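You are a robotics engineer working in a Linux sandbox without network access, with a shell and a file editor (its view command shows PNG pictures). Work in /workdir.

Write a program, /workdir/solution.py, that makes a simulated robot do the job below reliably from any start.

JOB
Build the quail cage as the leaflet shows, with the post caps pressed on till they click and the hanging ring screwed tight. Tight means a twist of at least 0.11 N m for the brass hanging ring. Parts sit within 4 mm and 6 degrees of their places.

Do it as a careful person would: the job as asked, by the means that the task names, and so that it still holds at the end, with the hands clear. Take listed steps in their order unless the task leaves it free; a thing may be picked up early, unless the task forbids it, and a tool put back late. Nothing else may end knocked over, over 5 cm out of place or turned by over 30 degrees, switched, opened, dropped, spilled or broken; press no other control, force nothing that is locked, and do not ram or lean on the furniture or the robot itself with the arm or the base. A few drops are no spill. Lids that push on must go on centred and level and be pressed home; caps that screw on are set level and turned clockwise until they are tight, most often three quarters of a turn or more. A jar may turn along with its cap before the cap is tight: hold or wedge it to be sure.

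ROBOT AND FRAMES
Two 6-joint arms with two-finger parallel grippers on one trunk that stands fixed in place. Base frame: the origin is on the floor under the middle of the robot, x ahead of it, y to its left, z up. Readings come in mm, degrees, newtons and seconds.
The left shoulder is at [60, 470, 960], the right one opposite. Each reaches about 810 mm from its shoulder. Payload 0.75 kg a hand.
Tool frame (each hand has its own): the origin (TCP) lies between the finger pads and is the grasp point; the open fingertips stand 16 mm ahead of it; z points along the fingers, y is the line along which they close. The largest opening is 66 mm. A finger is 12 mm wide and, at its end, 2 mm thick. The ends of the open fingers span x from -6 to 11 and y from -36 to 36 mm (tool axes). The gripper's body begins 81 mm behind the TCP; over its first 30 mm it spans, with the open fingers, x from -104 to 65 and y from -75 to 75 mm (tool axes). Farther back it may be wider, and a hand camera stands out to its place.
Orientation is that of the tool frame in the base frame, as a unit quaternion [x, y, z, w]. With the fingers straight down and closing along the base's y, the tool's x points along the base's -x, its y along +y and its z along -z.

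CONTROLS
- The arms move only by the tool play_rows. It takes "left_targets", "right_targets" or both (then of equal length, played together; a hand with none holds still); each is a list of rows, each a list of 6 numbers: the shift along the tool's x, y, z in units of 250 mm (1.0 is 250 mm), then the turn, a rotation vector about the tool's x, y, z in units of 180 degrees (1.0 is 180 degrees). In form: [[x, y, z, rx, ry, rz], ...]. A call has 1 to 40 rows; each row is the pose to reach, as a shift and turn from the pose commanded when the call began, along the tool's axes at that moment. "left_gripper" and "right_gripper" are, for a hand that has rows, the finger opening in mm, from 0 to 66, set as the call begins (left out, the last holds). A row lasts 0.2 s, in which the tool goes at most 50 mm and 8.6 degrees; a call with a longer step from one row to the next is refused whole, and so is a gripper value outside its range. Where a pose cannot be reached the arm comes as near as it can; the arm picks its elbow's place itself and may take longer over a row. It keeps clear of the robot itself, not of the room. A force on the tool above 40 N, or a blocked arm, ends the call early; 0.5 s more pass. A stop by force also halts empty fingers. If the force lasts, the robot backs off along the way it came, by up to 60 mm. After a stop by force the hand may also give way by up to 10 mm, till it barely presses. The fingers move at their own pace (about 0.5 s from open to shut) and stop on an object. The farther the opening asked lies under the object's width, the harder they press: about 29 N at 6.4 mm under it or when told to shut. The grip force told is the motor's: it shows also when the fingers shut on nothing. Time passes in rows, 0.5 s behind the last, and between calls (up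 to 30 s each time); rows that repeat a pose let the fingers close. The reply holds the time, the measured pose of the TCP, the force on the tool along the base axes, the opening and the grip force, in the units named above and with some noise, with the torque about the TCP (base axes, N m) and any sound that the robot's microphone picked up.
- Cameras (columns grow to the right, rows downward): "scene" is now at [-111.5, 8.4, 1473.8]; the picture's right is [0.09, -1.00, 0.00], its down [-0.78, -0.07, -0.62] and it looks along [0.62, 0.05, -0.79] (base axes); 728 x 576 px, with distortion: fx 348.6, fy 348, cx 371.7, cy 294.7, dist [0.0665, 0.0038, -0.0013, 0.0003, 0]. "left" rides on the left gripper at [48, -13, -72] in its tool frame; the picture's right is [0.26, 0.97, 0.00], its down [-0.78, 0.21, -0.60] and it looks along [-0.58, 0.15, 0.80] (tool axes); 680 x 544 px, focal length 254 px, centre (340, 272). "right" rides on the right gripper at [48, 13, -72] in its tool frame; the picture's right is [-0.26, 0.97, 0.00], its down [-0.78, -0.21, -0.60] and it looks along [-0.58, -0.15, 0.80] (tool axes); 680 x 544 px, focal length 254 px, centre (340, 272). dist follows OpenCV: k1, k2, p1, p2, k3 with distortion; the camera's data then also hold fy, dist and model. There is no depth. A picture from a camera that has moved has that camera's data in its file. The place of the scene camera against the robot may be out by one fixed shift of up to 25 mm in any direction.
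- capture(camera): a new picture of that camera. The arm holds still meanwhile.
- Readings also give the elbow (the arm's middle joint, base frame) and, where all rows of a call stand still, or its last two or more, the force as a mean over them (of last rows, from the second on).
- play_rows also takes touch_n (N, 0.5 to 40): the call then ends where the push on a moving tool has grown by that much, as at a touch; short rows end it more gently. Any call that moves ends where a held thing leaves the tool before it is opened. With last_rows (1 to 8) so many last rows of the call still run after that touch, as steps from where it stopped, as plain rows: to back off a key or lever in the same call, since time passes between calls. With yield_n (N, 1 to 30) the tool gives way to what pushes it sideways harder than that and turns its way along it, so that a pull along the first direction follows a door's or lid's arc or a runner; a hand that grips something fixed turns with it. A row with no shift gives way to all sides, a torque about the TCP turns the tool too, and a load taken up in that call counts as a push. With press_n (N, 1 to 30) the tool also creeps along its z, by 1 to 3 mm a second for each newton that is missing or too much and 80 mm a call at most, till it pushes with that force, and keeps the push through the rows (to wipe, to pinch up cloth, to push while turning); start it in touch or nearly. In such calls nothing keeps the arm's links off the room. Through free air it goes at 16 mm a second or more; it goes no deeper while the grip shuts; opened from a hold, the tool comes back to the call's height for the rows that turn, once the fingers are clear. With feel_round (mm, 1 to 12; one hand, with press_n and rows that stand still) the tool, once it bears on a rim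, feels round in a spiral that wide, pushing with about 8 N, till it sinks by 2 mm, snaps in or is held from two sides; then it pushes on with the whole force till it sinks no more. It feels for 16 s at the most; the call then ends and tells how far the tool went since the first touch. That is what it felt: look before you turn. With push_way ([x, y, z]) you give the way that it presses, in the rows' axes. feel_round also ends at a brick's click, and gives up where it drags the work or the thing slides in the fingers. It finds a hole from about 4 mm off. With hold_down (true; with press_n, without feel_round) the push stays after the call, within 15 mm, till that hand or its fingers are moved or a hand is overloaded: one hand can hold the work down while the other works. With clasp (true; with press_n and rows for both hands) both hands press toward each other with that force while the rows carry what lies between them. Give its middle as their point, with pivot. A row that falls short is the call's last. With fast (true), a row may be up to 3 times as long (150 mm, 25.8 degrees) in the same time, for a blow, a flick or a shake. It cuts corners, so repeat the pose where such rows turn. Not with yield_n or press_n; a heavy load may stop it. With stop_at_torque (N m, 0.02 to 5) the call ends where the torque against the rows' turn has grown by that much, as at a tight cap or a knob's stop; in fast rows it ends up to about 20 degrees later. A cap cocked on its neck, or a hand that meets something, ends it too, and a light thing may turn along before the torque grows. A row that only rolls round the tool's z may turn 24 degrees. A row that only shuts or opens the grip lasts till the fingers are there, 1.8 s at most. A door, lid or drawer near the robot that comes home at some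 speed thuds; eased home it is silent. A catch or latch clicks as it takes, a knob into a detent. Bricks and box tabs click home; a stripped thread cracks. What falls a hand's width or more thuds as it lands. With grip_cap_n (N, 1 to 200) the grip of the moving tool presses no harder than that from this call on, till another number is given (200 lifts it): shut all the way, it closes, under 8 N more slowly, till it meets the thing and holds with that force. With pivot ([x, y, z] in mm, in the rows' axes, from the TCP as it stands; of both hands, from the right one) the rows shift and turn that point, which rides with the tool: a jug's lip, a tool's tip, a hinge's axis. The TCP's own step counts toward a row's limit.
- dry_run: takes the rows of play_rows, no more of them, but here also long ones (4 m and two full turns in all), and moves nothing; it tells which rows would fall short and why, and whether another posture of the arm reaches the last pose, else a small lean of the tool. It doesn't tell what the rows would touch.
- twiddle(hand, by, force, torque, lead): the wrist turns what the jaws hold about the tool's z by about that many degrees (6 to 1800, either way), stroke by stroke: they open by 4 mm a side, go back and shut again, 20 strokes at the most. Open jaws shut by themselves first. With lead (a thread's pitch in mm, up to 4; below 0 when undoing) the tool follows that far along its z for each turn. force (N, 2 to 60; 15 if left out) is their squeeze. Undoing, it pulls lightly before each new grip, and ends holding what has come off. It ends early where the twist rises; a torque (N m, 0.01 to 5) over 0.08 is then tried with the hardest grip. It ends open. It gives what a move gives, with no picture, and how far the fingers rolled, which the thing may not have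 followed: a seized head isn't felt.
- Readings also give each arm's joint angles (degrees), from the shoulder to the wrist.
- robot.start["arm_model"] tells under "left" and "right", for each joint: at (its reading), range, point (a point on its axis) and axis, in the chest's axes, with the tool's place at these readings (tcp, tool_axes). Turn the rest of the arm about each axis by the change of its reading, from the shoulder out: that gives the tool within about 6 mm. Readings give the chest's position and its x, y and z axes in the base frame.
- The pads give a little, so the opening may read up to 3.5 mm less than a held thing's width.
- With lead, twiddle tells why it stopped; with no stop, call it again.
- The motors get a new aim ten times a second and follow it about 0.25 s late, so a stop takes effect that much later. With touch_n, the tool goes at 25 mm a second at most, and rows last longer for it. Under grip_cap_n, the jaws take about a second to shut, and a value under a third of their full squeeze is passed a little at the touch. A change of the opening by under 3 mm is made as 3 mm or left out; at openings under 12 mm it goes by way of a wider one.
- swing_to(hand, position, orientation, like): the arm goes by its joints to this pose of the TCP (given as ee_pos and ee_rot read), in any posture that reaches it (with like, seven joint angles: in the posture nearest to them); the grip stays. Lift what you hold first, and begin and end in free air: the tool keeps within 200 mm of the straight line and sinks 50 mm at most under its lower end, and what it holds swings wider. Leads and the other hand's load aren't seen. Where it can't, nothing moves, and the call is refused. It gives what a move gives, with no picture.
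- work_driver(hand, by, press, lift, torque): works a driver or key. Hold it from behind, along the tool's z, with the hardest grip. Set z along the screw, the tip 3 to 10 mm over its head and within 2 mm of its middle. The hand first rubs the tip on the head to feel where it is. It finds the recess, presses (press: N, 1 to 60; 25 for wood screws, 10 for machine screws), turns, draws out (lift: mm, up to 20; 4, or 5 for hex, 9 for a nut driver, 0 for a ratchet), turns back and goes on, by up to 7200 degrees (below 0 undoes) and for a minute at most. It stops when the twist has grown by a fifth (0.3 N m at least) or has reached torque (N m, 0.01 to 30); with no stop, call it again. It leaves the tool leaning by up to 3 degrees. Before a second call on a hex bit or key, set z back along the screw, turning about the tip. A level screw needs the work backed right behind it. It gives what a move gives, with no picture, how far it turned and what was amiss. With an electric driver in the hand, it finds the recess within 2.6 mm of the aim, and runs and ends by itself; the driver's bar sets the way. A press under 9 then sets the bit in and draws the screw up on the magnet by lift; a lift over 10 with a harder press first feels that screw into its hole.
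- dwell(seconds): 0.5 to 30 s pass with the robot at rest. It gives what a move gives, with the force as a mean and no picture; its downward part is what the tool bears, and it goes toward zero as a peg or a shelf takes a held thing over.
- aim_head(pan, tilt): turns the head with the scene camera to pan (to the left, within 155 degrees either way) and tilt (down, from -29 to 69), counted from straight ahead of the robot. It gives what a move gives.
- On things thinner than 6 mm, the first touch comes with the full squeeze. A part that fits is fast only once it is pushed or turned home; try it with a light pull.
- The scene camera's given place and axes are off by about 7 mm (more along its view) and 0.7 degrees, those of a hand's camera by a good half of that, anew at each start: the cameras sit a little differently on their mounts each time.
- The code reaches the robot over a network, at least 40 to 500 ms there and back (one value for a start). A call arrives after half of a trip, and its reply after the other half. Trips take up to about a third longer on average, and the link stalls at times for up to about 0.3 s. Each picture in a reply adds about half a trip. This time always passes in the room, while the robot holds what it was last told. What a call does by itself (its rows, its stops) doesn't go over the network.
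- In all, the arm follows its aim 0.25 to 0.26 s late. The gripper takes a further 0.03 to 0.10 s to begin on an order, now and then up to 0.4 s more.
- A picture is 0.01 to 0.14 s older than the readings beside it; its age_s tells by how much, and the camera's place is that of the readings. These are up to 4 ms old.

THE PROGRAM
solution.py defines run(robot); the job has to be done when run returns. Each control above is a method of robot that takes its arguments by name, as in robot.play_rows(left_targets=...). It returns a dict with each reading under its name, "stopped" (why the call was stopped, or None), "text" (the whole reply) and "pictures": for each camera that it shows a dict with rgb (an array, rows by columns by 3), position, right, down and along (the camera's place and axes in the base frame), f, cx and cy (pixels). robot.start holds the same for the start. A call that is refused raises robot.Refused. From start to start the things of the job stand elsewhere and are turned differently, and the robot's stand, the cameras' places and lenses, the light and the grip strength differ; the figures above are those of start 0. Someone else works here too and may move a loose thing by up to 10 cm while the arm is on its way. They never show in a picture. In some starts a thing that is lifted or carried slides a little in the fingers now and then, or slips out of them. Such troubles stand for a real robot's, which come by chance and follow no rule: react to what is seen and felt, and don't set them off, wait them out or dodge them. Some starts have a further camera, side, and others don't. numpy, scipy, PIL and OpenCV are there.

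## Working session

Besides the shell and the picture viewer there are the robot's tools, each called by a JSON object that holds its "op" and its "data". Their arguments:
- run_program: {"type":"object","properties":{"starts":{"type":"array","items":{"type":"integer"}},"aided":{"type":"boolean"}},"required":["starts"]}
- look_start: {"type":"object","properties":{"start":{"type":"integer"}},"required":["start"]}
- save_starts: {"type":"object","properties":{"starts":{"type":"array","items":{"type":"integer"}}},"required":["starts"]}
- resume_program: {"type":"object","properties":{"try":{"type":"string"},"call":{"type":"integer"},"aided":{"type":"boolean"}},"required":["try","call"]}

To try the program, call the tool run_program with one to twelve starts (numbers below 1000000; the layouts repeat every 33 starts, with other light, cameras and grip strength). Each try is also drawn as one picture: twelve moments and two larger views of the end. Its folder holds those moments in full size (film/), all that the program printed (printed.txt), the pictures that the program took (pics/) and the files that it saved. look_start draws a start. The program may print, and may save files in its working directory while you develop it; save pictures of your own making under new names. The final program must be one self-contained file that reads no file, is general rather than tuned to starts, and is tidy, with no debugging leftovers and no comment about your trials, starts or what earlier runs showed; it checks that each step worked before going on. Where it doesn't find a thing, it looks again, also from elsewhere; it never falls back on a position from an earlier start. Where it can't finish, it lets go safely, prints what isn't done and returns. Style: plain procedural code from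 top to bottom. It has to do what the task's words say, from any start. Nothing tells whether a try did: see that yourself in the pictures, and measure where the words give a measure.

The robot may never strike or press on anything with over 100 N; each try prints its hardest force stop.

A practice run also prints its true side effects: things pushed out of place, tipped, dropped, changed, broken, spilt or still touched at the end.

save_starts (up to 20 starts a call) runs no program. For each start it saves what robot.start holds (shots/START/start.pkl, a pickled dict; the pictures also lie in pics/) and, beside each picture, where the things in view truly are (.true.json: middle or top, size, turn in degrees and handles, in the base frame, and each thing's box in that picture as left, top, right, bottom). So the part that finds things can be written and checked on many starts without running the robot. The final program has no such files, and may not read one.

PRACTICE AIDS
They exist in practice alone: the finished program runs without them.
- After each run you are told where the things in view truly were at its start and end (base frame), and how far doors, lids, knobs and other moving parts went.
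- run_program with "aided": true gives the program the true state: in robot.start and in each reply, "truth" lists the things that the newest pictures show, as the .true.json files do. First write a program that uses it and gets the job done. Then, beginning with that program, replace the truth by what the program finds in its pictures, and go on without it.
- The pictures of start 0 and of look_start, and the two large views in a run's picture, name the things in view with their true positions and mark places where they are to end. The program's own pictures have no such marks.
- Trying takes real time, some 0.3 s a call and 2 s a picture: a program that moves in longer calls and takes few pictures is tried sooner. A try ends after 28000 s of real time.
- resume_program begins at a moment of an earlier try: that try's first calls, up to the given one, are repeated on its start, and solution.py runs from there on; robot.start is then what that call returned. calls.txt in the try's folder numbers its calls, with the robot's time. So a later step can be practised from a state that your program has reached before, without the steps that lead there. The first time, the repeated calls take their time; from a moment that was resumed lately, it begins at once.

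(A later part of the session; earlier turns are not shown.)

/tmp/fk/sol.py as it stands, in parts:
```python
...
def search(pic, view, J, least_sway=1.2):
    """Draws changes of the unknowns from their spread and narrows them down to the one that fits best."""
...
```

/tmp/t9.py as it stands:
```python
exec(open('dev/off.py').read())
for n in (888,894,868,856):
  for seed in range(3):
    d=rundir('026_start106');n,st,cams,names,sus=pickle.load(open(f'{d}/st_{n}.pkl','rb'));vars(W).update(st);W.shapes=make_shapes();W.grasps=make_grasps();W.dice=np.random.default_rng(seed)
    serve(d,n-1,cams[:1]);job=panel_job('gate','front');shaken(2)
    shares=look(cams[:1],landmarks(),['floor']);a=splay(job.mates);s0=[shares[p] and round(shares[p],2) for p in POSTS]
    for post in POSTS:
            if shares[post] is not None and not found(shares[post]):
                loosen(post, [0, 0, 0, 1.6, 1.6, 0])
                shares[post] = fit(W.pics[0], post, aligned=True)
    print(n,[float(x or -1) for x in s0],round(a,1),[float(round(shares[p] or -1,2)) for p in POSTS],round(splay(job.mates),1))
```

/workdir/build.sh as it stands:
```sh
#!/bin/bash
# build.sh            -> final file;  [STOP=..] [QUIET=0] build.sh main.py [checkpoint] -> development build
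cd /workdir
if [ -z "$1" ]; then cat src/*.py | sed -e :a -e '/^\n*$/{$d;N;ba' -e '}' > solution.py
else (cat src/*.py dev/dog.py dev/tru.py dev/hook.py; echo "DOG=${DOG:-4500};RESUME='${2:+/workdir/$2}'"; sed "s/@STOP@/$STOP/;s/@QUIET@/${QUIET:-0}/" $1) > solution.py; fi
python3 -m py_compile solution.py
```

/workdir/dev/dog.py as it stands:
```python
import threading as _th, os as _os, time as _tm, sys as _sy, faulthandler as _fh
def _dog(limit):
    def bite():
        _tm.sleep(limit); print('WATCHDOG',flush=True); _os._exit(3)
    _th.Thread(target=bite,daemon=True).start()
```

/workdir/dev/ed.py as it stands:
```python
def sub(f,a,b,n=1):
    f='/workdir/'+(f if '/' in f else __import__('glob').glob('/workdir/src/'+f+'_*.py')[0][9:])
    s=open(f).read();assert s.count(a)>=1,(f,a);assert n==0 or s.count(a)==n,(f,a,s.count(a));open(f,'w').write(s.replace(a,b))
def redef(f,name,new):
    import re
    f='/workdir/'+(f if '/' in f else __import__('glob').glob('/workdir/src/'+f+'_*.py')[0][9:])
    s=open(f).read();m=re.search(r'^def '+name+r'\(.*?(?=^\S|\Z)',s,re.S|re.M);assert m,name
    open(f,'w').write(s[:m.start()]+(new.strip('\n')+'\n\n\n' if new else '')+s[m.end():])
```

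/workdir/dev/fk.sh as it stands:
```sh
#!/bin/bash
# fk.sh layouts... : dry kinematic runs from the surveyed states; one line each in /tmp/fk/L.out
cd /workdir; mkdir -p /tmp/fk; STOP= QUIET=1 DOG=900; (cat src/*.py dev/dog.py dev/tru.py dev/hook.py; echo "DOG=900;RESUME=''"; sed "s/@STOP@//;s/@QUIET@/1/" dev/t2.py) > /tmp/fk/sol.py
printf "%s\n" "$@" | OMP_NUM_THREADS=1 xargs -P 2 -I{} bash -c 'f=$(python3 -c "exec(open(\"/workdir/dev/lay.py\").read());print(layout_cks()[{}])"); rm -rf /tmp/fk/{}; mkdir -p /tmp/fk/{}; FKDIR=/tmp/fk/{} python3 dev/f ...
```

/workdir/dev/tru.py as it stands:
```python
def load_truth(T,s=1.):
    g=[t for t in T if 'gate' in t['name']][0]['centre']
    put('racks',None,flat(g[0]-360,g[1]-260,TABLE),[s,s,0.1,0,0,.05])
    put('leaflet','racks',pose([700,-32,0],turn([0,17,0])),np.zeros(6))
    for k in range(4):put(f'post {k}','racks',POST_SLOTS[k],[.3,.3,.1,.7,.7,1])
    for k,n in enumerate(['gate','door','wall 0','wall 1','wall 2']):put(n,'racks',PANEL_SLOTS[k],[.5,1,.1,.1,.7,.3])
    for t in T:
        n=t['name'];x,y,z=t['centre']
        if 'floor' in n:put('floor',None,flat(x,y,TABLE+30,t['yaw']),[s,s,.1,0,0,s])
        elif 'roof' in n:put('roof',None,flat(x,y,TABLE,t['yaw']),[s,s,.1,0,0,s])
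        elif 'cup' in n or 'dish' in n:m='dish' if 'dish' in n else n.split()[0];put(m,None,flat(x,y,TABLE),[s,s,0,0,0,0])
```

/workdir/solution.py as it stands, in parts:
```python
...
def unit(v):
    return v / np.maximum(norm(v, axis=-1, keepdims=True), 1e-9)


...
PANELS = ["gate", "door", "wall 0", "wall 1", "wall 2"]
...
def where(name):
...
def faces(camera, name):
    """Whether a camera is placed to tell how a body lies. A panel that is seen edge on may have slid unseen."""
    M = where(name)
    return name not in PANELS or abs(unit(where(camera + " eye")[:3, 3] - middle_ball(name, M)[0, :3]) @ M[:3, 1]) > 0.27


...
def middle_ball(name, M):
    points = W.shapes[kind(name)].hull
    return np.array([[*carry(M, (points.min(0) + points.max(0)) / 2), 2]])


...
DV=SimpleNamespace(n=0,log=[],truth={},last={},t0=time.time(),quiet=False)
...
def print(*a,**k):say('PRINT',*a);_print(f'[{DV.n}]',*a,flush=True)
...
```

```bash
cd /workdir; cut -c1-200 runs/033_start107/log.txt | grep -v "est-true" | head -60; grep "est-true" runs/033_start107/log.txt | head -8 | cut -c1-250; tail -n 2 /tmp/fk/7.out /tmp/fk/20.out
```

```text
[438 728s] CK place_wall back wall 2 cpu 1
[438 728s] plan wall 2 ('left', 1.7, 'tilt', 0, 'w', 6, array([  0.,   0., 133.]), 'drop', 0)
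[438 728s] plan wall 2 ('left', 2.17, 'tilt', 20, 'w', 6, array([  0.,   0., 133.]), 'drop', 0)
[438 728s]   splay 0.3 h -23.5
[438 728s]   splay 0.3 h -23.5
[438 728s]   splay 0.3 h -23.5
[438 728s] plan wall 2 ('left', 1.7, 'tilt', 0, 'w', 6, array([  0.,   0., 133.]), 'drop', 0)
[442 741s] look l wall2=92 wall 2:[ 2.8  0.2  0.   0.  -0.8  0.1]
[444 743s] look l wall2=35
[450 752s]   fingers 0 4.5 32.2
[455 759s]   drawn out [13.8, -0.7, -2.6] 3.5 32.4
[457 760s] look l wall2=81
[463 777s] look rl dish=100 blue=65 yellow=98 post0=73 post2=81 floor=33 wall2=97 wall 2:[ 1.6  0.4 -1.  -0.3 -0.7  0.1]
[467 787s] look rl dish=94 blue=73 yellow=99 post0=89 post1=69 post2=92 post3=70 floor=81 wall2=96 wall 2:[-1.3  0.4 -2.8 -0.3  0.1 -0. ]
[473 803s] look rl dish=100 blue=80 yellow=93 post0=84 post1=69 post2=77 post3=79 floor=46 wall2=94
[478 817s] look rl dish=99 blue=76 yellow=79 post0=87 post1=81 post2=80 post3=71 floor=86 wall2=100
[483 832s] look rl dish=100 blue=75 yellow=95 post0=80 post1=74 post2=80 post3=47 floor=47 wall2=94
[483 832s]   splay 1.7 h 143.6
[492 843s]   lowered to 127.9
[494 843s] look rl dish=99 blue=75 yellow=96 post0=52 post1=74 post2=71 post3=62 floor=39 wall2=93
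[504 860s]   lowered to 0.5
[504 860s]   go_on 0.5
[505 861s]   fingers 19 19.2 0.0
[507 864s]   anchor left [-0.03  0.19 -0.06  0.03  0.08  0.  ]
[509 864s] look rl dish=89 blue=80 yellow=77 post0=76 post1=44 post3=47 floor=47 wall2=94
[509 864s]   splay -0.4 h -0.4
[509 864s]   splay -0.4 h -0.4
[509 864s]   splay -0.4 h -0.4
[509 864s]   sits wall 2 True [1.1 0.8]
[509 864s] CK place_wall right wall 247 cpu 7
[509 864s]   splay 0.2 h -23.4
[509 864s]   splay 0.2 h -23.4
[509 864s]   splay 0.2 h -23.4
[509 864s] plan wall 1 ('left', 1.0, 'tilt', 20, 'w', 6, array([  0.,   0., 133.]), 'drop', 0)
[512 874s] look l wall1=90
[514 876s] look l wall1=89
[519 884s]   fingers 0 2.6 31.9
[521 886s] look l wall1=88
[524 892s] look rl dish=86 blue=57 yellow=100 post0=73 post2=85 post3=73 floor=38 wall1=86 wall 1:[-0.5  2.4 -2.1  0.2  0.1  0.4]
[529 902s] look rl dish=100 yellow=94 post0=68 post2=94 post3=71 floor=37 wall1=81
[529 902s]   splay -0.2 h 149.6
[535 910s]   lowered to 127.4
[537 910s] look rl dish=100 yellow=99 post0=69 post2=64 post3=69 floor=34 wall1=87
[547 927s]   lowered to 0.8
[547 927s]   go_on 0.8
[548 928s]   fingers 19 18.6 0.0
[550 931s]   anchor left [-0.02  0.25  0.02 -0.11  0.04  0.  ]
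[552 931s]     try slid wall 1 [ 0.7 -0.   0.2 -0.2 -0.1 -0.2]
[552 931s]     try slid wall 1 [ 0.7 -0.5 12.9 -0.2 -0.1 -0.2]
[552 931s] look rl dish=84 blue=76 yellow=87 post0=70 post1=44 post2=61 post3=88 floor=24 wall1=85 post 3:[ 1.8 -1.   0.  -0.1  0.2  0.5] wall 1:[ 1.8  0.2  0.2 -0.2 -0.1  0.2]
[556 942s] look rl dish=87 blue=79 yellow=89 post0=46 post1=15 post2=79 post3=88 floor=28 wall1=87
[556 942s]   splay 0.1 h 0.5
[556 942s]   splay 0.1 h 0.5
[556 942s]   splay 0.1 h 0.5
[556 942s]   sits wall 1 True [2.2 0.6]
[557 944s]   fingers 32.6 32.6 0.0
[560 955s] PRINT FINISHED
[560 955s] CK end wall 380 cpu 11
[442 741s]       est-true wall 2[-1.2 -3.3  0.5]t0/1.5
[444 743s]       est-true wall 2[-1.2 -3.3  0.5]t0/1.4
[457 760s]       est-true wall 2[-1.6 -1.7 -0.2]t7/7.0
[463 777s]       est-true dish[-1.9 -4.9 -1.3]t0/0.2 blue[-2.5 -5.  -0.4]t0/0.3 yellow[-2.3 -5.  -1.1]t0/0.4 post 0[-2.2 -3.9 -1.5]t0/0.3 post 1[-2.  -3.6 -2.1]t0/1.0 post 2[-1.9 -4.2  0. ]t0/0.4 post 3[-1.8 -4.3 -1.5]t0/0.4 floor[-1.7 -4.7 -0.5]t0/0
[467 787s]       est-true dish[-2.6 -4.5 -1.3]t0/0.2 blue[-3.4 -4.6 -0.3]t0/0.3 yellow[-3.2 -4.6 -1.1]t0/0.4 post 0[-2.3 -3.6 -1.6]t0/0.5 post 1[-2.7 -4.  -2. ]t0/0.3 post 2[-2.7 -4.2  0. ]t0/0.3 post 3[-2.9 -3.8 -1.6]t0/0.4 floor[-2.5 -4.3 -0.5]t0/0
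[473 803s]       est-true dish[-3.3 -4.3 -1.3]t0/0.2 blue[-4.  -4.4 -0.3]t0/0.3 yellow[-3.8 -4.4 -1.1]t0/0.4 post 0[-3.4 -3.4 -1.6]t0/0.5 post 1[-3.9 -4.1 -1.8]t0/0.2 post 2[-3.8 -3.4 -0. ]t0/0.5 post 3[-3.4 -3.6 -1.5]t0/0.5 floor[-3.2 -4.1 -0.5]t0/0
[478 817s]       est-true dish[-3.2 -4.3 -1.3]t0/0.2 blue[-4.  -4.4 -0.3]t0/0.3 yellow[-3.8 -4.4 -1.1]t0/0.4 post 0[-3.3 -3.7 -1.5]t1/0.4 post 1[-3.9 -4.  -1.9]t0/0.2 post 2[-3.7 -3.6 -0. ]t0/0.5 post 3[-3.4 -3.5 -1.6]t0/0.4 floor[-3.2 -4.1 -0.5]t0/0
[483 832s]       est-true dish[-2.5 -4.5 -1.3]t0/0.2 blue[-3.2 -4.6 -0.3]t0/0.3 yellow[-3.  -4.6 -1.2]t0/0.4 post 0[-3.4 -4.  -1.6]t1/0.5 post 1[-3.3 -4.1 -1.7]t0/0.4 post 2[-2.9 -3.8 -0. ]t0/0.4 post 3[-2.4 -4.2 -1.7]t0/0.2 floor[-2.4 -4.3 -0.6]t0/0
==> /tmp/fk/7.out <==
[859] FINISHED

==> /tmp/fk/20.out <==
[842] FINISHED
```

```bash
cd /workdir; rm -rf src_034; cp -r src src_034; ./build.sh; awk 'length>120{print FILENAME": "FNR": "length}' solution.py; python3 - <<'E'
import re,ast
s=open('/workdir/solution.py').read()
t=ast.parse(s)
names=[n.name for n in t.body if isinstance(n,(ast.FunctionDef,ast.ClassDef))]+[x.id for n in t.body if isinstance(n,ast.Assign) for tg in n.targets for x in ast.walk(tg) if isinstance(x,ast.Name)]
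print('unused',[n for n in names if len(re.findall(r'\b'+n+r'\b',s))<2]);print(len(s.splitlines()))
E
sed -n 1,30p solution.py
```

```text
solution.py: 1134: 121
unused []
2809
"""Builds the quail cage of the leaflet with two soft arms.

One Kalman filter holds the errors of the arms and cameras and the pose of every part. It is fed with
the parts' edges as found in the pictures. Units: mm, degrees, newtons; a pose is a 4 x 4 matrix.
"""
from contextlib import suppress
from functools import cache
from types import SimpleNamespace

import cv2
import numpy as np

cv2.setNumThreads(1)
inv = np.linalg.inv
norm = np.linalg.norm
W = SimpleNamespace()  # all that is known about the robot and the table; filled in by begin()

# ---------------------------------------------------------------- poses

UP = np.array([0.0, 0.0, 1.0])


def turn(vector):
    """Rotation matrix of a rotation vector in degrees."""
    return cv2.Rodrigues(np.radians(np.array(vector, float)))[0]


def turn_of(R):
    """Rotation vector, in degrees, of a rotation matrix."""
    skew = np.array([R[2, 1] - R[1, 2], R[0, 2] - R[2, 0], R[1, 0] - R[0, 1]]) / 2
```

```bash
cd /workdir; cat > /tmp/e5.py <<'E'
exec(open('dev/ed.py').read())
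sub('e','''    M = where(name)
    return name not in PANELS or abs(unit(where(camera + " eye")[:3, 3] - middle_ball(name, M)[0, :3]) @ M[:3, 1]) > 0.27
''','''    sight = unit(where(camera + " eye")[:3, 3] - middle_ball(name, where(name))[0, :3])
    return name not in PANELS or abs(sight @ where(name)[:3, 1]) > 0.27
''')
E
python3 /tmp/e5.py; rm -rf src_034; cp -r src src_034; ./build.sh; awk 'length>120{print FILENAME": "FNR": "length}' solution.py; timeout 250 python3 /tmp/t9.py | head -2; TROUBLE=1 timeout 300 dev/fk.sh 3 24; tail -n 1 /tmp/fk/3.out /tmp/fk/24.out; cp solution.py /workdir/dev/final_034.py; grep -c "DV\.\|truth\|pickle" solution.py
```

```text
888 [0.83, 0.71, 0.87, 0.53] 17.1 [0.83, 0.71, 0.87, 0.53] 17.1
888 [0.83, 0.71, 0.86, 0.53] 17.1 [0.83, 0.71, 0.86, 0.53] 17.1
==> /tmp/fk/3.out <==
[1026] FINISHED

==> /tmp/fk/24.out <==
[1050] FINISHED
0
```

{"op": "run_program", "data": {"starts": [132,133,134,135,136,137,138,139,140,141,142,143], "aided": false}}

```text
start 132: the program ran to its end; ended at 1652 s after 1004 calls; force stops 0; side effects: none; picture: runs/034_start132/film.png
truly, at the start (base frame, mm): cage floor middle [541.0, 92.0, 748.0], turned -9.0 degrees; yellow seed cup middle [363.0, 134.0, 749.0], turned 20.0 degrees; blue grit cup middle [298.0, 376.0, 749.0], turned -2.0 degrees; white sand dish middle [373.0, 209.0, 749.0], turned 86.0 degrees; grooved corner post middle [395.0, -90.0, 828.0], turned -90.0 degrees; grooved corner post middle [460.0, -90.0, 828.0], turned -90.0 degrees; grooved corner post middle [525.0, -90.0, 828.0], turned -90.0 degrees; grooved corner post middle [590.0, -90.0, 828.0], turned -90.0 degrees; red feeding gate middle [360.0, 350.0, 762.0], turned -90.0 degrees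; teal cage door middle [420.0, 350.0, 785.0], turned -90.0 degrees; barred wall panel middle [480.0, 350.0, 808.0], turned -90.0 degrees; barred wall panel middle [540.0, 350.0, 808.0], turned -90.0 degrees; barred wall panel middle [600.0, 350.0, 808.0], turned -90.0 degrees; domed cage roof middle [563.0, -320.0, 775.0], turned -174.0 degrees; brass post cap middle [351.0, -208.0, 744.0], turned -170.0 degrees; brass post cap middle [282.0, -237.0, 744.0], turned -149.0 degrees
truly, at the end (base frame, mm): cage floor middle [343.0, 94.0, 748.0], turned 2.0 degrees; yellow seed cup middle [307.0, 54.0, 765.0], turned 8.0 degrees; white sand dish middle [342.0, 128.0, 765.0], turned 59.0 degrees; grooved corner post middle [255.0, 176.0, 839.0], turned 2.0 degrees; grooved corner post middle [261.0, 6.0, 839.0], turned -88.0 degrees; barred wall panel middle [258.0, 91.0, 832.0], turned -88.0 degrees; domed cage roof middle [343.0, 94.0, 945.0], turned -88.0 degrees; brass post cap middle [255.0, 176.0, 929.0], turned -134.0 degrees; brass post cap middle [261.0, 6.0, 929.0], turned -18.0 degrees; brass post cap middle [431.0, 12.0, 929.0], turned -89.0 degrees; brass post cap middle [425.0, 182.0, 929.0], turned 28.0 degrees; brass hanging ring middle [343.0, 94.0, 1000.0], turned -104.0 degrees
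Trying again: the blue is not where it was
Trying again: the left arm does not reach far enough
Trying again: the right arm does not reach far enough

start 133: the program ran to its end; ended at 2439 s after 1265 calls; force stops 0; side effects: none; picture: runs/034_start133/film.png
truly, at the start (base frame, mm): cage floor middle [585.0, -26.0, 748.0], turned 90.0 degrees; yellow seed cup middle [334.0, 18.0, 749.0], turned -21.0 degrees; blue grit cup middle [431.0, 8.0, 749.0], turned 43.0 degrees; white sand dish middle [326.0, -189.0, 749.0], turned -24.0 degrees; grooved corner post middle [445.0, -240.0, 828.0], turned -90.0 degrees; grooved corner post middle [510.0, -240.0, 828.0], turned -90.0 degrees; grooved corner post middle [575.0, -240.0, 828.0], turned -90.0 degrees; grooved corner post middle [640.0, -240.0, 828.0], turned -90.0 degrees; red feeding gate middle [410.0, 200.0, 762.0], turned -90.0 degrees; teal cage door middle [470.0, 200.0, 785.0], turned -90.0 degrees; barred wall panel middle [530.0, 200.0, 808.0], turned -90.0 degrees; barred wall panel middle [590.0, 200.0, 808.0], turned -90.0 degrees; barred wall panel middle [650.0, 200.0, 808.0], turned -90.0 degrees; domed cage roof middle [550.0, -472.0, 775.0], turned 76.0 degrees; brass post cap middle [413.0, -160.0, 744.0], turned 33.0 degrees; brass post cap middle [371.0, -373.0, 744.0], turned -67.0 degrees
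truly, at the end (base frame, mm): cage floor middle [377.0, -2.0, 748.0], turned 180.0 degrees; blue grit cup middle [341.0, 37.0, 765.0], turned 121.0 degrees; white sand dish middle [376.0, -36.0, 765.0], turned -10.0 degrees; grooved corner post middle [291.0, 83.0, 839.0], turned 0.0 degrees; grooved corner post middle [461.0, -87.0, 838.0], turned -90.0 degrees; grooved corner post middle [291.0, -87.0, 839.0], turned -90.0 degrees; barred wall panel middle [376.0, -87.0, 832.0], turned 0.0 degrees; barred wall panel middle [292.0, -1.0, 832.0], turned -90.0 degrees; domed cage roof middle [376.0, -1.0, 945.0], turned 180.0 degrees; brass post cap middle [462.0, 83.0, 929.0], turned 135.0 degrees; brass post cap middle [291.0, 83.0, 929.0], turned -150.0 degrees; brass post cap middle [291.0, -87.0, 929.0], turned -31.0 degrees; brass post cap middle [461.0, -87.0, 929.0], turned -90.0 degrees; brass hanging ring middle [376.0, -1.0, 1000.0], turned -30.0 degrees
Trying again: the wall 1 is not in both grooves
Trying again: the right hand does not get at the cap 2

start 134: the program ran to its end; ended at 2039 s after 1116 calls; force stops 1, the hardest at 40 N; side effects: none; picture: runs/034_start134/film.png
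truly, at the start (base frame, mm): cage floor middle [562.0, 17.0, 748.0], turned 88.0 degrees; yellow seed cup middle [388.0, 95.0, 749.0], turned -115.0 degrees; blue grit cup middle [307.0, -64.0, 749.0], turned -83.0 degrees; white sand dish middle [377.0, 7.0, 749.0], turned 174.0 degrees; grooved corner post middle [395.0, -190.0, 828.0], turned -90.0 degrees; grooved corner post middle [460.0, -190.0, 828.0], turned -90.0 degrees; grooved corner post middle [525.0, -190.0, 828.0], turned -90.0 degrees; grooved corner post middle [590.0, -190.0, 828.0], turned -90.0 degrees; red feeding gate middle [360.0, 250.0, 762.0], turned -90.0 degrees; teal cage door middle [420.0, 250.0, 785.0], turned -90.0 degrees; barred wall panel middle [480.0, 250.0, 808.0], turned -90.0 degrees; barred wall panel middle [540.0, 250.0, 808.0], turned -90.0 degrees; barred wall panel middle [600.0, 250.0, 808.0], turned -90.0 degrees; domed cage roof middle [519.0, -356.0, 775.0], turned 171.0 degrees; brass post cap middle [496.0, -126.0, 744.0], turned -37.0 degrees; brass post cap middle [347.0, -126.0, 744.0], turned 32.0 degrees
truly, at the end (base frame, mm): cage floor middle [341.0, 47.0, 748.0], turned -178.0 degrees; blue grit cup middle [303.0, 85.0, 765.0], turned -156.0 degrees; white sand dish middle [342.0, 14.0, 765.0], turned -172.0 degrees; grooved corner post middle [253.0, 129.0, 838.0], turned 2.0 degrees; grooved corner post middle [260.0, -41.0, 838.0], turned -88.0 degrees; barred wall panel middle [256.0, 44.0, 832.0], turned -88.0 degrees; domed cage roof middle [342.0, 48.0, 945.0], turned -88.0 degrees; brass post cap middle [430.0, -35.0, 929.0], turned -120.0 degrees; brass post cap middle [423.0, 135.0, 929.0], turned 45.0 degrees; brass post cap middle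 [260.0, -41.0, 929.0], turned -104.0 degrees; brass post cap middle [253.0, 129.0, 929.0], turned -164.0 degrees; brass hanging ring middle [342.0, 48.0, 1000.0], turned 76.0 degrees

start 135: the program ran to its end; ended at 1573 s after 1046 calls; force stops 1, the hardest at 40 N; side effects: none; picture: runs/034_start135/film.png
truly, at the start (base frame, mm): cage floor middle [515.0, 16.0, 748.0], turned -82.0 degrees; yellow seed cup middle [292.0, -135.0, 749.0], turned 46.0 degrees; blue grit cup middle [336.0, 111.0, 749.0], turned -127.0 degrees; white sand dish middle [342.0, -261.0, 749.0], turned -26.0 degrees; grooved corner post middle [395.0, -190.0, 828.0], turned -90.0 degrees; grooved corner post middle [460.0, -190.0, 828.0], turned -90.0 degrees; grooved corner post middle [525.0, -190.0, 828.0], turned -90.0 degrees; grooved corner post middle [590.0, -190.0, 828.0], turned -90.0 degrees; red feeding gate middle [360.0, 250.0, 762.0], turned -90.0 degrees; teal cage door middle [420.0, 250.0, 785.0], turned -90.0 degrees; barred wall panel middle [480.0, 250.0, 808.0], turned -90.0 degrees; barred wall panel middle [540.0, 250.0, 808.0], turned -90.0 degrees; barred wall panel middle [600.0, 250.0, 808.0], turned -90.0 degrees; domed cage roof middle [627.0, -439.0, 775.0], turned 48.0 degrees; brass post cap middle [442.0, -515.0, 744.0], turned 164.0 degrees; brass post cap middle [308.0, -57.0, 744.0], turned -90.0 degrees
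truly, at the end (base frame, mm): cage floor middle [345.0, 43.0, 748.0], turned -89.0 degrees; yellow seed cup middle [306.0, 78.0, 765.0], turned 136.0 degrees; blue grit cup middle [306.0, 5.0, 765.0], turned -145.0 degrees; grooved corner post middle [259.0, 127.0, 838.0], turned 0.0 degrees; grooved corner post middle [261.0, -43.0, 838.0], turned -89.0 degrees; red feeding gate middle [260.0, 42.0, 786.0], turned -90.0 degrees; teal cage door middle [260.0, 42.0, 855.0], turned 90.0 degrees; domed cage roof middle [345.0, 43.0, 945.0], turned 90.0 degrees; brass post cap middle [259.0, 127.0, 929.0], turned -166.0 degrees; brass post cap middle [430.0, 129.0, 929.0], turned 60.0 degrees; brass post cap middle [261.0, -43.0, 930.0], turned -57.0 degrees; brass post cap middle [431.0, -42.0, 929.0], turned -93.0 degrees; brass hanging ring middle [345.0, 43.0, 1000.0], turned 76.0 degrees

start 136: the program ran to its end; ended at 1534 s after 953 calls; force stops 0; side effects: none; picture: runs/034_start136/film.png
truly, at the start (base frame, mm): cage floor middle [507.0, 117.0, 748.0], turned 9.0 degrees; yellow seed cup middle [425.0, -190.0, 749.0], turned 155.0 degrees; blue grit cup middle [318.0, 161.0, 749.0], turned -50.0 degrees; white sand dish middle [297.0, -76.0, 749.0], turned 43.0 degrees; grooved corner post middle [395.0, -90.0, 828.0], turned -90.0 degrees; grooved corner post middle [460.0, -90.0, 828.0], turned -90.0 degrees; grooved corner post middle [525.0, -90.0, 828.0], turned -90.0 degrees; grooved corner post middle [590.0, -90.0, 828.0], turned -90.0 degrees; red feeding gate middle [360.0, 350.0, 762.0], turned -90.0 degrees; teal cage door middle [420.0, 350.0, 785.0], turned -90.0 degrees; barred wall panel middle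 [480.0, 350.0, 808.0], turned -90.0 degrees; barred wall panel middle [540.0, 350.0, 808.0], turned -90.0 degrees; barred wall panel middle [600.0, 350.0, 808.0], turned -90.0 degrees; domed cage roof middle [635.0, -318.0, 775.0], turned 161.0 degrees; brass post cap middle [233.0, 44.0, 744.0], turned -5.0 degrees; brass post cap middle [298.0, 84.0, 744.0], turned 80.0 degrees
truly, at the end (base frame, mm): cage floor middle [342.0, 99.0, 748.0], turned -2.0 degrees; yellow seed cup middle [306.0, 61.0, 765.0], turned -161.0 degrees; white sand dish middle [342.0, 134.0, 765.0], turned 99.0 degrees; grooved corner post middle [260.0, 187.0, 838.0], turned -2.0 degrees; grooved corner post middle [255.0, 17.0, 839.0], turned -92.0 degrees; barred wall panel middle [257.0, 102.0, 832.0], turned -92.0 degrees; barred wall panel middle [345.0, 185.0, 832.0], turned 179.0 degrees; domed cage roof middle [343.0, 100.0, 945.0], turned 178.0 degrees; brass post cap middle [430.0, 182.0, 929.0], turned 74.0 degrees; brass post cap middle [425.0, 12.0, 929.0], turned 102.0 degrees; brass post cap middle [260.0, 187.0, 929.0], turned -119.0 degrees; brass post cap middle [255.0, 17.0, 929.0], turned -92.0 degrees; brass hanging ring middle [343.0, 100.0, 1000.0], turned 62.0 degrees

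start 137: the program ran to its end; ended at 1780 s after 1072 calls; force stops 0; side effects: none; picture: runs/034_start137/film.png
truly, at the start (base frame, mm): cage floor middle [544.0, 98.0, 748.0], turned 60.0 degrees; yellow seed cup middle [331.0, -195.0, 749.0], turned -29.0 degrees; blue grit cup middle [292.0, 203.0, 749.0], turned 55.0 degrees; white sand dish middle [327.0, 43.0, 749.0], turned 130.0 degrees; grooved corner post middle [395.0, -90.0, 828.0], turned -90.0 degrees; grooved corner post middle [460.0, -90.0, 828.0], turned -90.0 degrees; grooved corner post middle [525.0, -90.0, 828.0], turned -90.0 degrees; grooved corner post middle [590.0, -90.0, 828.0], turned -90.0 degrees; red feeding gate middle [360.0, 350.0, 762.0], turned -90.0 degrees; teal cage door middle [420.0, 350.0, 785.0], turned -90.0 degrees; barred wall panel middle [480.0, 350.0, 808.0], turned -90.0 degrees; barred wall panel middle [540.0, 350.0, 808.0], turned -90.0 degrees; barred wall panel middle [600.0, 350.0, 808.0], turned -90.0 degrees; domed cage roof middle [547.0, -357.0, 775.0], turned 50.0 degrees; brass post cap middle [281.0, -31.0, 744.0], turned -73.0 degrees; brass post cap middle [360.0, -294.0, 744.0], turned -112.0 degrees
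truly, at the end (base frame, mm): cage floor middle [343.0, 89.0, 748.0], turned 91.0 degrees; white sand dish middle [308.0, 89.0, 765.0], turned 123.0 degrees; grooved corner post middle [257.0, 174.0, 838.0], turned 0.0 degrees; grooved corner post middle [259.0, 4.0, 838.0], turned -90.0 degrees; barred wall panel middle [258.0, 90.0, 832.0], turned -90.0 degrees; barred wall panel middle [342.0, 175.0, 832.0], turned -180.0 degrees; domed cage roof middle [343.0, 90.0, 945.0], turned -179.0 degrees; brass post cap middle [427.0, 175.0, 929.0], turned 105.0 degrees; brass post cap middle [429.0, 5.0, 929.0], turned -74.0 degrees; brass post cap middle [259.0, 4.0, 929.0], turned -78.0 degrees; brass post cap middle [257.0, 174.0, 929.0], turned -135.0 degrees; brass hanging ring middle [343.0, 90.0, 1000.0], turned -104.0 degrees
Trying again: the right arm was stopped: stopped in row 7 (right hand): the held thing left the tool; the commanded pose is now the measured one
Trying again: the wall 1 is not in both grooves

start 138: the program ran to its end; ended at 1587 s after 916 calls; force stops 0; side effects: none; picture: runs/034_start138/film.png
truly, at the start (base frame, mm): cage floor middle [555.0, 104.0, 748.0], turned -42.0 degrees; yellow seed cup middle [293.0, -192.0, 749.0], turned 74.0 degrees; blue grit cup middle [349.0, 186.0, 749.0], turned -172.0 degrees; white sand dish middle [360.0, 62.0, 749.0], turned -178.0 degrees; grooved corner post middle [395.0, -90.0, 828.0], turned -90.0 degrees; grooved corner post middle [460.0, -90.0, 828.0], turned -90.0 degrees; grooved corner post middle [525.0, -90.0, 828.0], turned -90.0 degrees; grooved corner post middle [590.0, -90.0, 828.0], turned -90.0 degrees; red feeding gate middle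 [360.0, 350.0, 762.0], turned -90.0 degrees; teal cage door middle [420.0, 350.0, 785.0], turned -90.0 degrees; barred wall panel middle [480.0, 350.0, 808.0], turned -90.0 degrees; barred wall panel middle [540.0, 350.0, 808.0], turned -90.0 degrees; barred wall panel middle [600.0, 350.0, 808.0], turned -90.0 degrees; domed cage roof middle [447.0, -352.0, 775.0], turned -171.0 degrees; brass post cap middle [636.0, -244.0, 744.0], turned -45.0 degrees; brass post cap middle [295.0, -107.0, 744.0], turned 78.0 degrees
truly, at the end (base frame, mm): cage floor middle [341.0, 89.0, 748.0], turned 1.0 degrees; yellow seed cup middle [305.0, 49.0, 765.0], turned 150.0 degrees; blue grit cup middle [376.0, 48.0, 765.0], turned -170.0 degrees; white sand dish middle [340.0, 124.0, 765.0], turned 168.0 degrees; grooved corner post middle [425.0, 174.0, 839.0], turned -90.0 degrees; grooved corner post middle [255.0, 173.0, 839.0], turned 0.0 degrees; grooved corner post middle [427.0, 4.0, 839.0], turned 0.0 degrees; grooved corner post middle [257.0, 3.0, 839.0], turned -90.0 degrees; red feeding gate middle [341.0, 4.0, 786.0], turned -180.0 degrees; teal cage door middle [342.0, 4.0, 855.0], turned -180.0 degrees; barred wall panel middle [256.0, 88.0, 832.0], turned -89.0 degrees; barred wall panel middle [426.0, 89.0, 832.0], turned -89.0 degrees; barred wall panel middle [341.0, 174.0, 832.0], turned -179.0 degrees; domed cage roof middle [342.0, 88.0, 945.0], turned -179.0 degrees; brass post cap middle [257.0, 3.0, 929.0], turned -30.0 degrees; brass post cap middle [425.0, 174.0, 929.0], turned 105.0 degrees

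start 139: the program ran to its end; ended at 1883 s after 1063 calls; force stops 0; side effects: none; picture: runs/034_start139/film.png
truly, at the start (base frame, mm): cage floor middle [613.0, 96.0, 748.0], turned 109.0 degrees; yellow seed cup middle [355.0, 68.0, 749.0], turned 24.0 degrees; blue grit cup middle [377.0, 490.0, 749.0], turned 118.0 degrees; white sand dish middle [348.0, -128.0, 749.0], turned -36.0 degrees; grooved corner post middle [445.0, -90.0, 828.0], turned -90.0 degrees; grooved corner post middle [510.0, -90.0, 828.0], turned -90.0 degrees; grooved corner post middle [575.0, -90.0, 828.0], turned -90.0 degrees; grooved corner post middle [640.0, -90.0, 828.0], turned -90.0 degrees; red feeding gate middle [410.0, 350.0, 762.0], turned -90.0 degrees; teal cage door middle [470.0, 350.0, 785.0], turned -90.0 degrees; barred wall panel middle [530.0, 350.0, 808.0], turned -90.0 degrees; barred wall panel middle [590.0, 350.0, 808.0], turned -90.0 degrees; barred wall panel middle [650.0, 350.0, 808.0], turned -90.0 degrees; domed cage roof middle [715.0, -297.0, 775.0], turned 107.0 degrees; brass post cap middle [408.0, 143.0, 744.0], turned -9.0 degrees; brass post cap middle [556.0, -219.0, 744.0], turned -58.0 degrees
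truly, at the end (base frame, mm): cage floor middle [395.0, 94.0, 748.0], turned 89.0 degrees; yellow seed cup middle [433.0, 57.0, 765.0], turned 26.0 degrees; blue grit cup middle [434.0, 131.0, 765.0], turned 75.0 degrees; white sand dish middle [361.0, 94.0, 765.0], turned 56.0 degrees; grooved corner post middle [480.0, 178.0, 839.0], turned -91.0 degrees; grooved corner post middle [310.0, 180.0, 839.0], turned -1.0 degrees; grooved corner post middle [479.0, 8.0, 839.0], turned 0.0 degrees; grooved corner post middle [309.0, 10.0, 839.0], turned -90.0 degrees; red feeding gate middle [480.0, 93.0, 786.0], turned -91.0 degrees; teal cage door middle [480.0, 94.0, 855.0], turned -90.0 degrees; barred wall panel middle [394.0, 9.0, 832.0], turned 179.0 degrees; barred wall panel middle [395.0, 180.0, 832.0], turned 179.0 degrees; barred wall panel middle [310.0, 96.0, 832.0], turned -90.0 degrees; domed cage roof middle [395.0, 95.0, 945.0], turned 179.0 degrees; brass post cap middle [480.0, 178.0, 929.0], turned 133.0 degrees; brass post cap middle [479.0, 8.0, 929.0], turned -94.0 degrees

start 140: the program ran to its end; ended at 1903 s after 1019 calls; force stops 1, the hardest at 40 N; side effects: none; picture: runs/034_start140/film.png
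truly, at the start (base frame, mm): cage floor middle [587.0, 157.0, 748.0], turned 24.0 degrees; yellow seed cup middle [342.0, 380.0, 749.0], turned -122.0 degrees; blue grit cup middle [392.0, 176.0, 749.0], turned 151.0 degrees; white sand dish middle [385.0, 99.0, 749.0], turned 10.0 degrees; grooved corner post middle [445.0, -40.0, 828.0], turned -90.0 degrees; grooved corner post middle [510.0, -40.0, 828.0], turned -90.0 degrees; grooved corner post middle [575.0, -40.0, 828.0], turned -90.0 degrees; grooved corner post middle [640.0, -40.0, 828.0], turned -90.0 degrees; red feeding gate middle [410.0, 400.0, 762.0], turned -90.0 degrees; teal cage door middle [470.0, 400.0, 785.0], turned -90.0 degrees; barred wall panel middle [530.0, 400.0, 808.0], turned -90.0 degrees; barred wall panel middle [590.0, 400.0, 808.0], turned -90.0 degrees; barred wall panel middle [650.0, 400.0, 808.0], turned -90.0 degrees; domed cage roof middle [581.0, -268.0, 775.0], turned -136.0 degrees; brass post cap middle [324.0, -149.0, 744.0], turned -106.0 degrees; brass post cap middle [388.0, -114.0, 744.0], turned 17.0 degrees
truly, at the end (base frame, mm): cage floor middle [388.0, 115.0, 748.0], turned 0.0 degrees; yellow seed cup middle [351.0, 77.0, 765.0], turned -151.0 degrees; blue grit cup middle [425.0, 75.0, 765.0], turned 147.0 degrees; white sand dish middle [389.0, 148.0, 765.0], turned 11.0 degrees; grooved corner post middle [474.0, 200.0, 838.0], turned -91.0 degrees; grooved corner post middle [303.0, 201.0, 838.0], turned 0.0 degrees; grooved corner post middle [473.0, 30.0, 838.0], turned 0.0 degrees; grooved corner post middle [302.0, 31.0, 838.0], turned -90.0 degrees; red feeding gate middle [387.0, 30.0, 786.0], turned 180.0 degrees; teal cage door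 middle [388.0, 31.0, 855.0], turned 179.0 degrees; barred wall panel middle [303.0, 116.0, 832.0], turned -91.0 degrees; barred wall panel middle [473.0, 115.0, 832.0], turned -90.0 degrees; barred wall panel middle [389.0, 201.0, 832.0], turned 180.0 degrees; domed cage roof middle [388.0, 116.0, 945.0], turned -90.0 degrees; brass post cap middle [303.0, 31.0, 929.0], turned -44.0 degrees; brass post cap middle [474.0, 200.0, 929.0], turned 121.0 degrees
Trying again: the left arm was stopped: stopped in row 6 (left hand): the force on the tool passed its limit at 40 N (the readings are from after the stop); the commanded pose is now the measured one
Trying again: the cap 3 is not where it was

start 141: the program ran to its end; ended at 1719 s after 1022 calls; force stops 0; side effects: none; picture: runs/034_start141/film.png
truly, at the start (base frame, mm): cage floor middle [503.0, 93.0, 748.0], turned -82.0 degrees; yellow seed cup middle [295.0, 339.0, 749.0], turned 178.0 degrees; blue grit cup middle [344.0, 197.0, 749.0], turned 180.0 degrees; white sand dish middle [292.0, -29.0, 749.0], turned 3.0 degrees; grooved corner post middle [395.0, -90.0, 828.0], turned -90.0 degrees; grooved corner post middle [460.0, -90.0, 828.0], turned -90.0 degrees; grooved corner post middle [525.0, -90.0, 828.0], turned -90.0 degrees; grooved corner post middle [590.0, -90.0, 828.0], turned -90.0 degrees; red feeding gate middle [360.0, 350.0, 762.0], turned -90.0 degrees; teal cage door middle [420.0, 350.0, 785.0], turned -90.0 degrees; barred wall panel middle [480.0, 350.0, 808.0], turned -90.0 degrees; barred wall panel middle [540.0, 350.0, 808.0], turned -90.0 degrees; barred wall panel middle [600.0, 350.0, 808.0], turned -90.0 degrees; domed cage roof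 middle [680.0, -291.0, 775.0], turned -119.0 degrees; brass post cap middle [389.0, -195.0, 744.0], turned 135.0 degrees; brass post cap middle [291.0, -259.0, 744.0], turned -50.0 degrees
truly, at the end (base frame, mm): cage floor middle [343.0, 88.0, 748.0], turned -89.0 degrees; yellow seed cup middle [304.0, 123.0, 765.0], turned 151.0 degrees; blue grit cup middle [305.0, 51.0, 765.0], turned -179.0 degrees; grooved corner post middle [257.0, 172.0, 839.0], turned 1.0 degrees; grooved corner post middle [260.0, 2.0, 838.0], turned -90.0 degrees; red feeding gate middle [258.0, 87.0, 786.0], turned -89.0 degrees; teal cage door middle [258.0, 88.0, 855.0], turned -89.0 degrees; barred wall panel middle [343.0, 174.0, 832.0], turned -179.0 degrees; domed cage roof middle [344.0, 89.0, 945.0], turned -89.0 degrees; brass post cap middle [430.0, 5.0, 929.0], turned -72.0 degrees; brass post cap middle [260.0, 2.0, 929.0], turned -73.0 degrees; brass post cap middle [257.0, 172.0, 929.0], turned -131.0 degrees; brass post cap middle [427.0, 175.0, 929.0], turned 61.0 degrees; brass hanging ring middle [344.0, 89.0, 1000.0], turned 93.0 degrees
Trying again: the cap 1 is not where it was
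Trying again: the left hand does not get at the cap 1

start 142: the program ran to its end; ended at 1748 s after 1049 calls; force stops 0; side effects: none; picture: runs/034_start142/film.png
truly, at the start (base frame, mm): cage floor middle [598.0, 154.0, 748.0], turned -21.0 degrees; yellow seed cup middle [371.0, 215.0, 749.0], turned 89.0 degrees; blue grit cup middle [369.0, 25.0, 749.0], turned 157.0 degrees; white sand dish middle [307.0, 119.0, 749.0], turned -29.0 degrees; grooved corner post middle [445.0, -40.0, 828.0], turned -90.0 degrees; grooved corner post middle [510.0, -40.0, 828.0], turned -90.0 degrees; grooved corner post middle [575.0, -40.0, 828.0], turned -90.0 degrees; grooved corner post middle [640.0, -40.0, 828.0], turned -90.0 degrees; red feeding gate middle [410.0, 400.0, 762.0], turned -90.0 degrees; teal cage door middle [470.0, 400.0, 785.0], turned -90.0 degrees; barred wall panel middle [530.0, 400.0, 808.0], turned -90.0 degrees; barred wall panel middle [590.0, 400.0, 808.0], turned -90.0 degrees; barred wall panel middle [650.0, 400.0, 808.0], turned -90.0 degrees; domed cage roof middle [714.0, -214.0, 775.0], turned -50.0 degrees; brass post cap middle [402.0, -117.0, 744.0], turned -69.0 degrees; brass post cap middle [456.0, -203.0, 744.0], turned -82.0 degrees
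truly, at the end (base frame, mm): cage floor middle [390.0, 101.0, 748.0], turned 0.0 degrees; yellow seed cup middle [354.0, 61.0, 765.0], turned 69.0 degrees; blue grit cup middle [426.0, 60.0, 765.0], turned -159.0 degrees; white sand dish middle [389.0, 136.0, 765.0], turned -29.0 degrees; grooved corner post middle [475.0, 186.0, 839.0], turned -90.0 degrees; grooved corner post middle [305.0, 187.0, 839.0], turned -90.0 degrees; grooved corner post middle [475.0, 16.0, 839.0], turned -90.0 degrees; grooved corner post middle [305.0, 17.0, 839.0], turned -91.0 degrees; red feeding gate middle [390.0, 16.0, 786.0], turned 180.0 degrees; teal cage door middle [390.0, 16.0, 855.0], turned -180.0 degrees; barred wall panel middle [305.0, 102.0, 832.0], turned -90.0 degrees; barred wall panel middle [475.0, 101.0, 832.0], turned -90.0 degrees; barred wall panel middle [390.0, 187.0, 832.0], turned 180.0 degrees; domed cage roof middle [391.0, 102.0, 945.0], turned 0.0 degrees; brass post cap middle [305.0, 17.0, 929.0], turned -30.0 degrees; brass post cap middle [306.0, 186.0, 929.0], turned -142.0 degrees
Trying again: the blue is not where it was

start 143: the program ran to its end; ended at 1780 s after 1064 calls; force stops 0; side effects: none; picture: runs/034_start143/film.png
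truly, at the start (base frame, mm): cage floor middle [556.0, 118.0, 748.0], turned 159.0 degrees; yellow seed cup middle [343.0, 162.0, 749.0], turned 95.0 degrees; blue grit cup middle [331.0, 261.0, 749.0], turned -122.0 degrees; white sand dish middle [308.0, 21.0, 749.0], turned -17.0 degrees; grooved corner post middle [395.0, -40.0, 828.0], turned -90.0 degrees; grooved corner post middle [460.0, -40.0, 828.0], turned -90.0 degrees; grooved corner post middle [525.0, -40.0, 828.0], turned -90.0 degrees; grooved corner post middle [590.0, -40.0, 828.0], turned -90.0 degrees; red feeding gate middle [360.0, 400.0, 762.0], turned -90.0 degrees; teal cage door middle [420.0, 400.0, 785.0], turned -90.0 degrees; barred wall panel middle [480.0, 400.0, 808.0], turned -90.0 degrees; barred wall panel middle [540.0, 400.0, 808.0], turned -90.0 degrees; barred wall panel middle [600.0, 400.0, 808.0], turned -90.0 degrees; domed cage roof middle [582.0, -239.0, 775.0], turned -86.0 degrees; brass post cap middle [676.0, -87.0, 744.0], turned 117.0 degrees; brass post cap middle [359.0, -273.0, 744.0], turned -106.0 degrees
truly, at the end (base frame, mm): cage floor middle [341.0, 108.0, 748.0], turned -179.0 degrees; blue grit cup middle [304.0, 148.0, 765.0], turned -137.0 degrees; white sand dish middle [343.0, 75.0, 765.0], turned -30.0 degrees; grooved corner post middle [254.0, 192.0, 839.0], turned 1.0 degrees; grooved corner post middle [258.0, 21.0, 839.0], turned -89.0 degrees; red feeding gate middle [340.0, 193.0, 786.0], turned -179.0 degrees; barred wall panel middle [256.0, 107.0, 832.0], turned -89.0 degrees; domed cage roof middle [342.0, 108.0, 945.0], turned 2.0 degrees; brass post cap middle [258.0, 22.0, 929.0], turned 136.0 degrees; brass post cap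 middle [254.0, 192.0, 929.0], turned -133.0 degrees; brass post cap middle [428.0, 25.0, 929.0], turned -92.0 degrees; brass post cap middle [425.0, 195.0, 929.0], turned 74.0 degrees; brass hanging ring middle [342.0, 108.0, 1000.0], turned 91.0 degrees
Trying again: the yellow is not where it was
Trying again: the left hand does not get at the post 0
```

```bash
cd /workdir; ls runs/034_start132 runs/034_start132/film; tail -n 22 runs/034_start132/calls.txt | cut -c1-220; python3 -c "
import cv2;print(cv2.imread('runs/034_start132/film.png').shape)"
```

```text
runs/034_start132:
calls.txt
film
film.png
pics
printed.txt
solution.py

runs/034_start132/film:
00_0s.png
01_60s.png
02_101s.png
03_166s.png
04_266s.png
05_383s.png
06_586s.png
07_771s.png
08_953s.png
09_1180s.png
10_1381s.png
11_1652s.png
983 1594.9 s play_rows
984 1603.4 s play_rows
985 1605.0 s play_rows
986 1610.5 s play_rows
987 1611.5 s play_rows
988 1613.3 s play_rows
989 1614.9 s play_rows
990 1624.2 s play_rows
991 1625.8 s play_rows
992 1631.3 s play_rows
993 1632.1 s swing_to
994 1633.2 s play_rows
995 1634.2 s play_rows
996 1635.4 s play_rows
997 1637.1 s play_rows
998 1638.1 s play_rows
999 1639.2 s play_rows
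1000 1641.2 s play_rows
1001 1642.1 s swing_to
1002 1643.8 s play_rows
1003 1647.5 s play_rows
1004 1652.2 s play_rows
(1000, 1280, 3)
```

View /workdir/runs/034_start135/film.png

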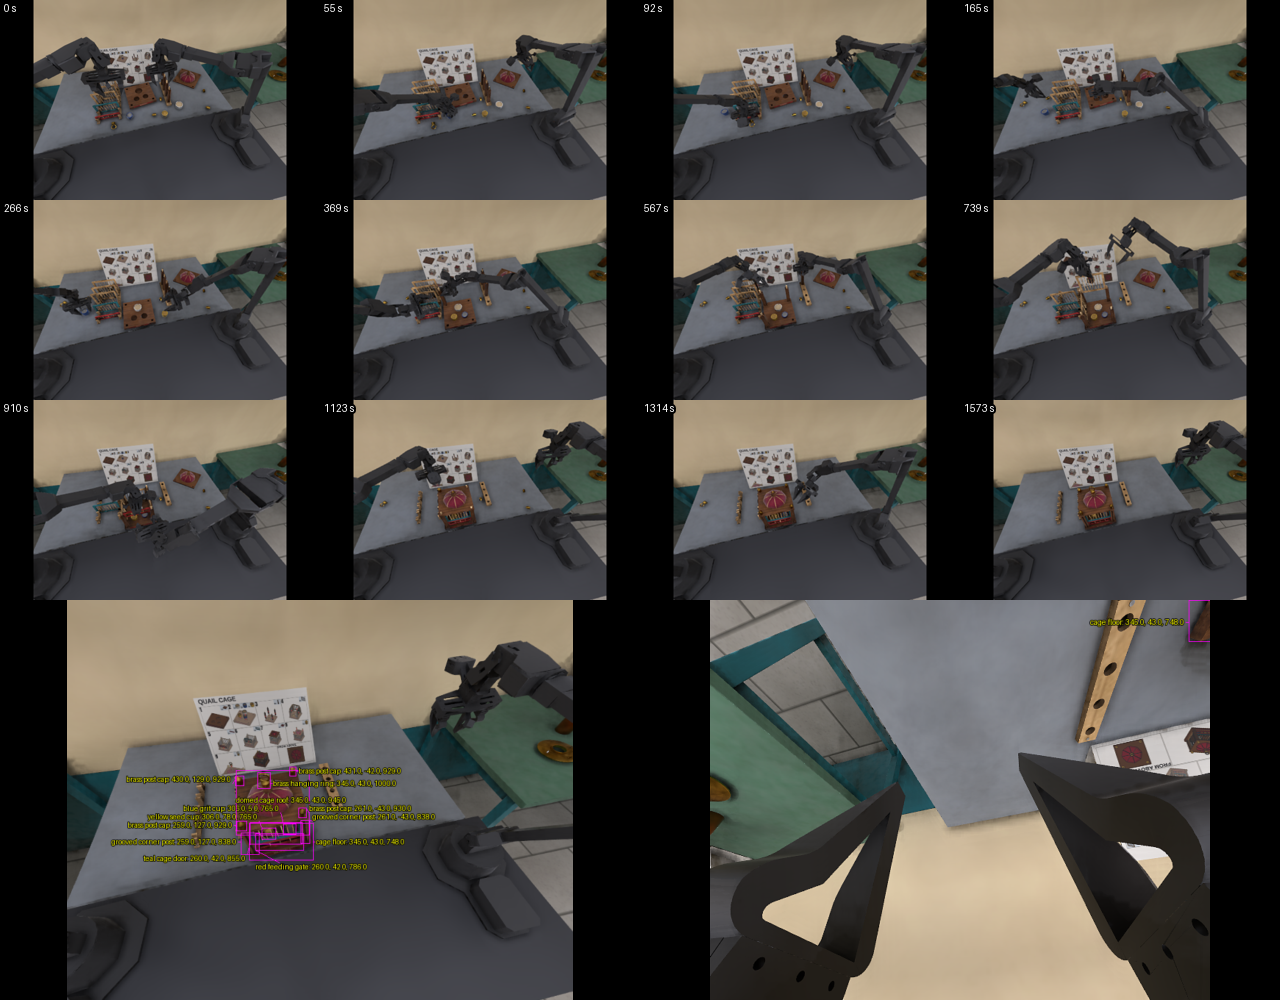

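```bash
cd /workdir; grep -v "play_rows$\|capture$\|swing_to$" runs/034_start135/calls.txt | cut -c1-250 | head -30; cat runs/034_start135/printed.txt; grep -h "SOUND" runs/026_*/log.txt runs/024_*/log.txt | sed 's/^\[[^]]*\]//' | sort | uniq -c | sort -rn | head -20
```

```text
     79  SOUND ['heard: snap']
      2  SOUND ['heard: thud, thud, thud']
      2  SOUND ['heard: thud']
      1  SOUND ['heard: thud, thud']
```

```bash
cd /workdir; for r in runs/02[2-6]_*; do python3 - $r <<'E'
import sys,re
r=sys.argv[1]
try:L=open(r+'/log.txt').read().splitlines()
except Exception:sys.exit()
out=[]
for i,l in enumerate(L):
    if 'SOUND' in l and ('snap' in l or 'pop' in l or 'click' in l):
        nxt=next((m for m in L[i:i+6] if 'pressed' in m or 'lowered' in m or 'fingers' in m),'')
        m=re.search(r'pressed (\d+)',nxt)
        out.append(('pop' if 'pop' in l else 's')+(m.group(1) if m else '?')+('!' if any('STOPPED' in x for x in L[i-1:i+2]) else ''))
if out:print(r[5:],' '.join(out))
E
done
```

```text
022_start0 s6 s30 s6 s24
022_start11 s18 s12 s6 s6
022_start12 s24 s30 s30 s6
022_start15 s6 s6 s24 s6
022_start24 s6 pop0 s? s24
022_start25 s18 s18 s18 s12
023_start10 s0 s18 s24 s24 pop?!
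023_start13 s30 s24 s30 s24
023_start14 s30 s18 s24 s30
023_start15 s18 s6 pop?
023_start16 s18 s24 s6 s18
023_start26 s36 s12 s30 s30 pop?!
023_start4 s18 s0 s12 s6 pop? pop?!
023_start6 s18 s12 s18! s18
023_start8 s24 s18 s6 s24
024_start68 s24 s30 s6 s12
024_start69 s12 s30 s24 s30
024_start70 s6 s6 s18 s12
024_start73 s30 s18 s24 s6
024_start76 s6 s30 s12 s0
024_start81 s12 s30 s24 s24
024_start83 s18 s24 s12 s18
024_start84 s24 s24 s24 s30
024_start85 s12 s18 s24 s24
024_start92 s6 s18 s?
026_start100 s18 s6 s24 s6
026_start104 s18 s18 s30 s18
026_start109 s6 s18 s36 s18
026_start111 s6 s30 s18 s30
026_start114 s18 s6 s6 s6!
026_start118 s30 s30 s6 s12
026_start119 s6 s24 s12 s30
026_start123 s24 s18 s18 s12
026_start125 s6 s30 s18 s6!
026_start130 s18 s6 s12 s0
```

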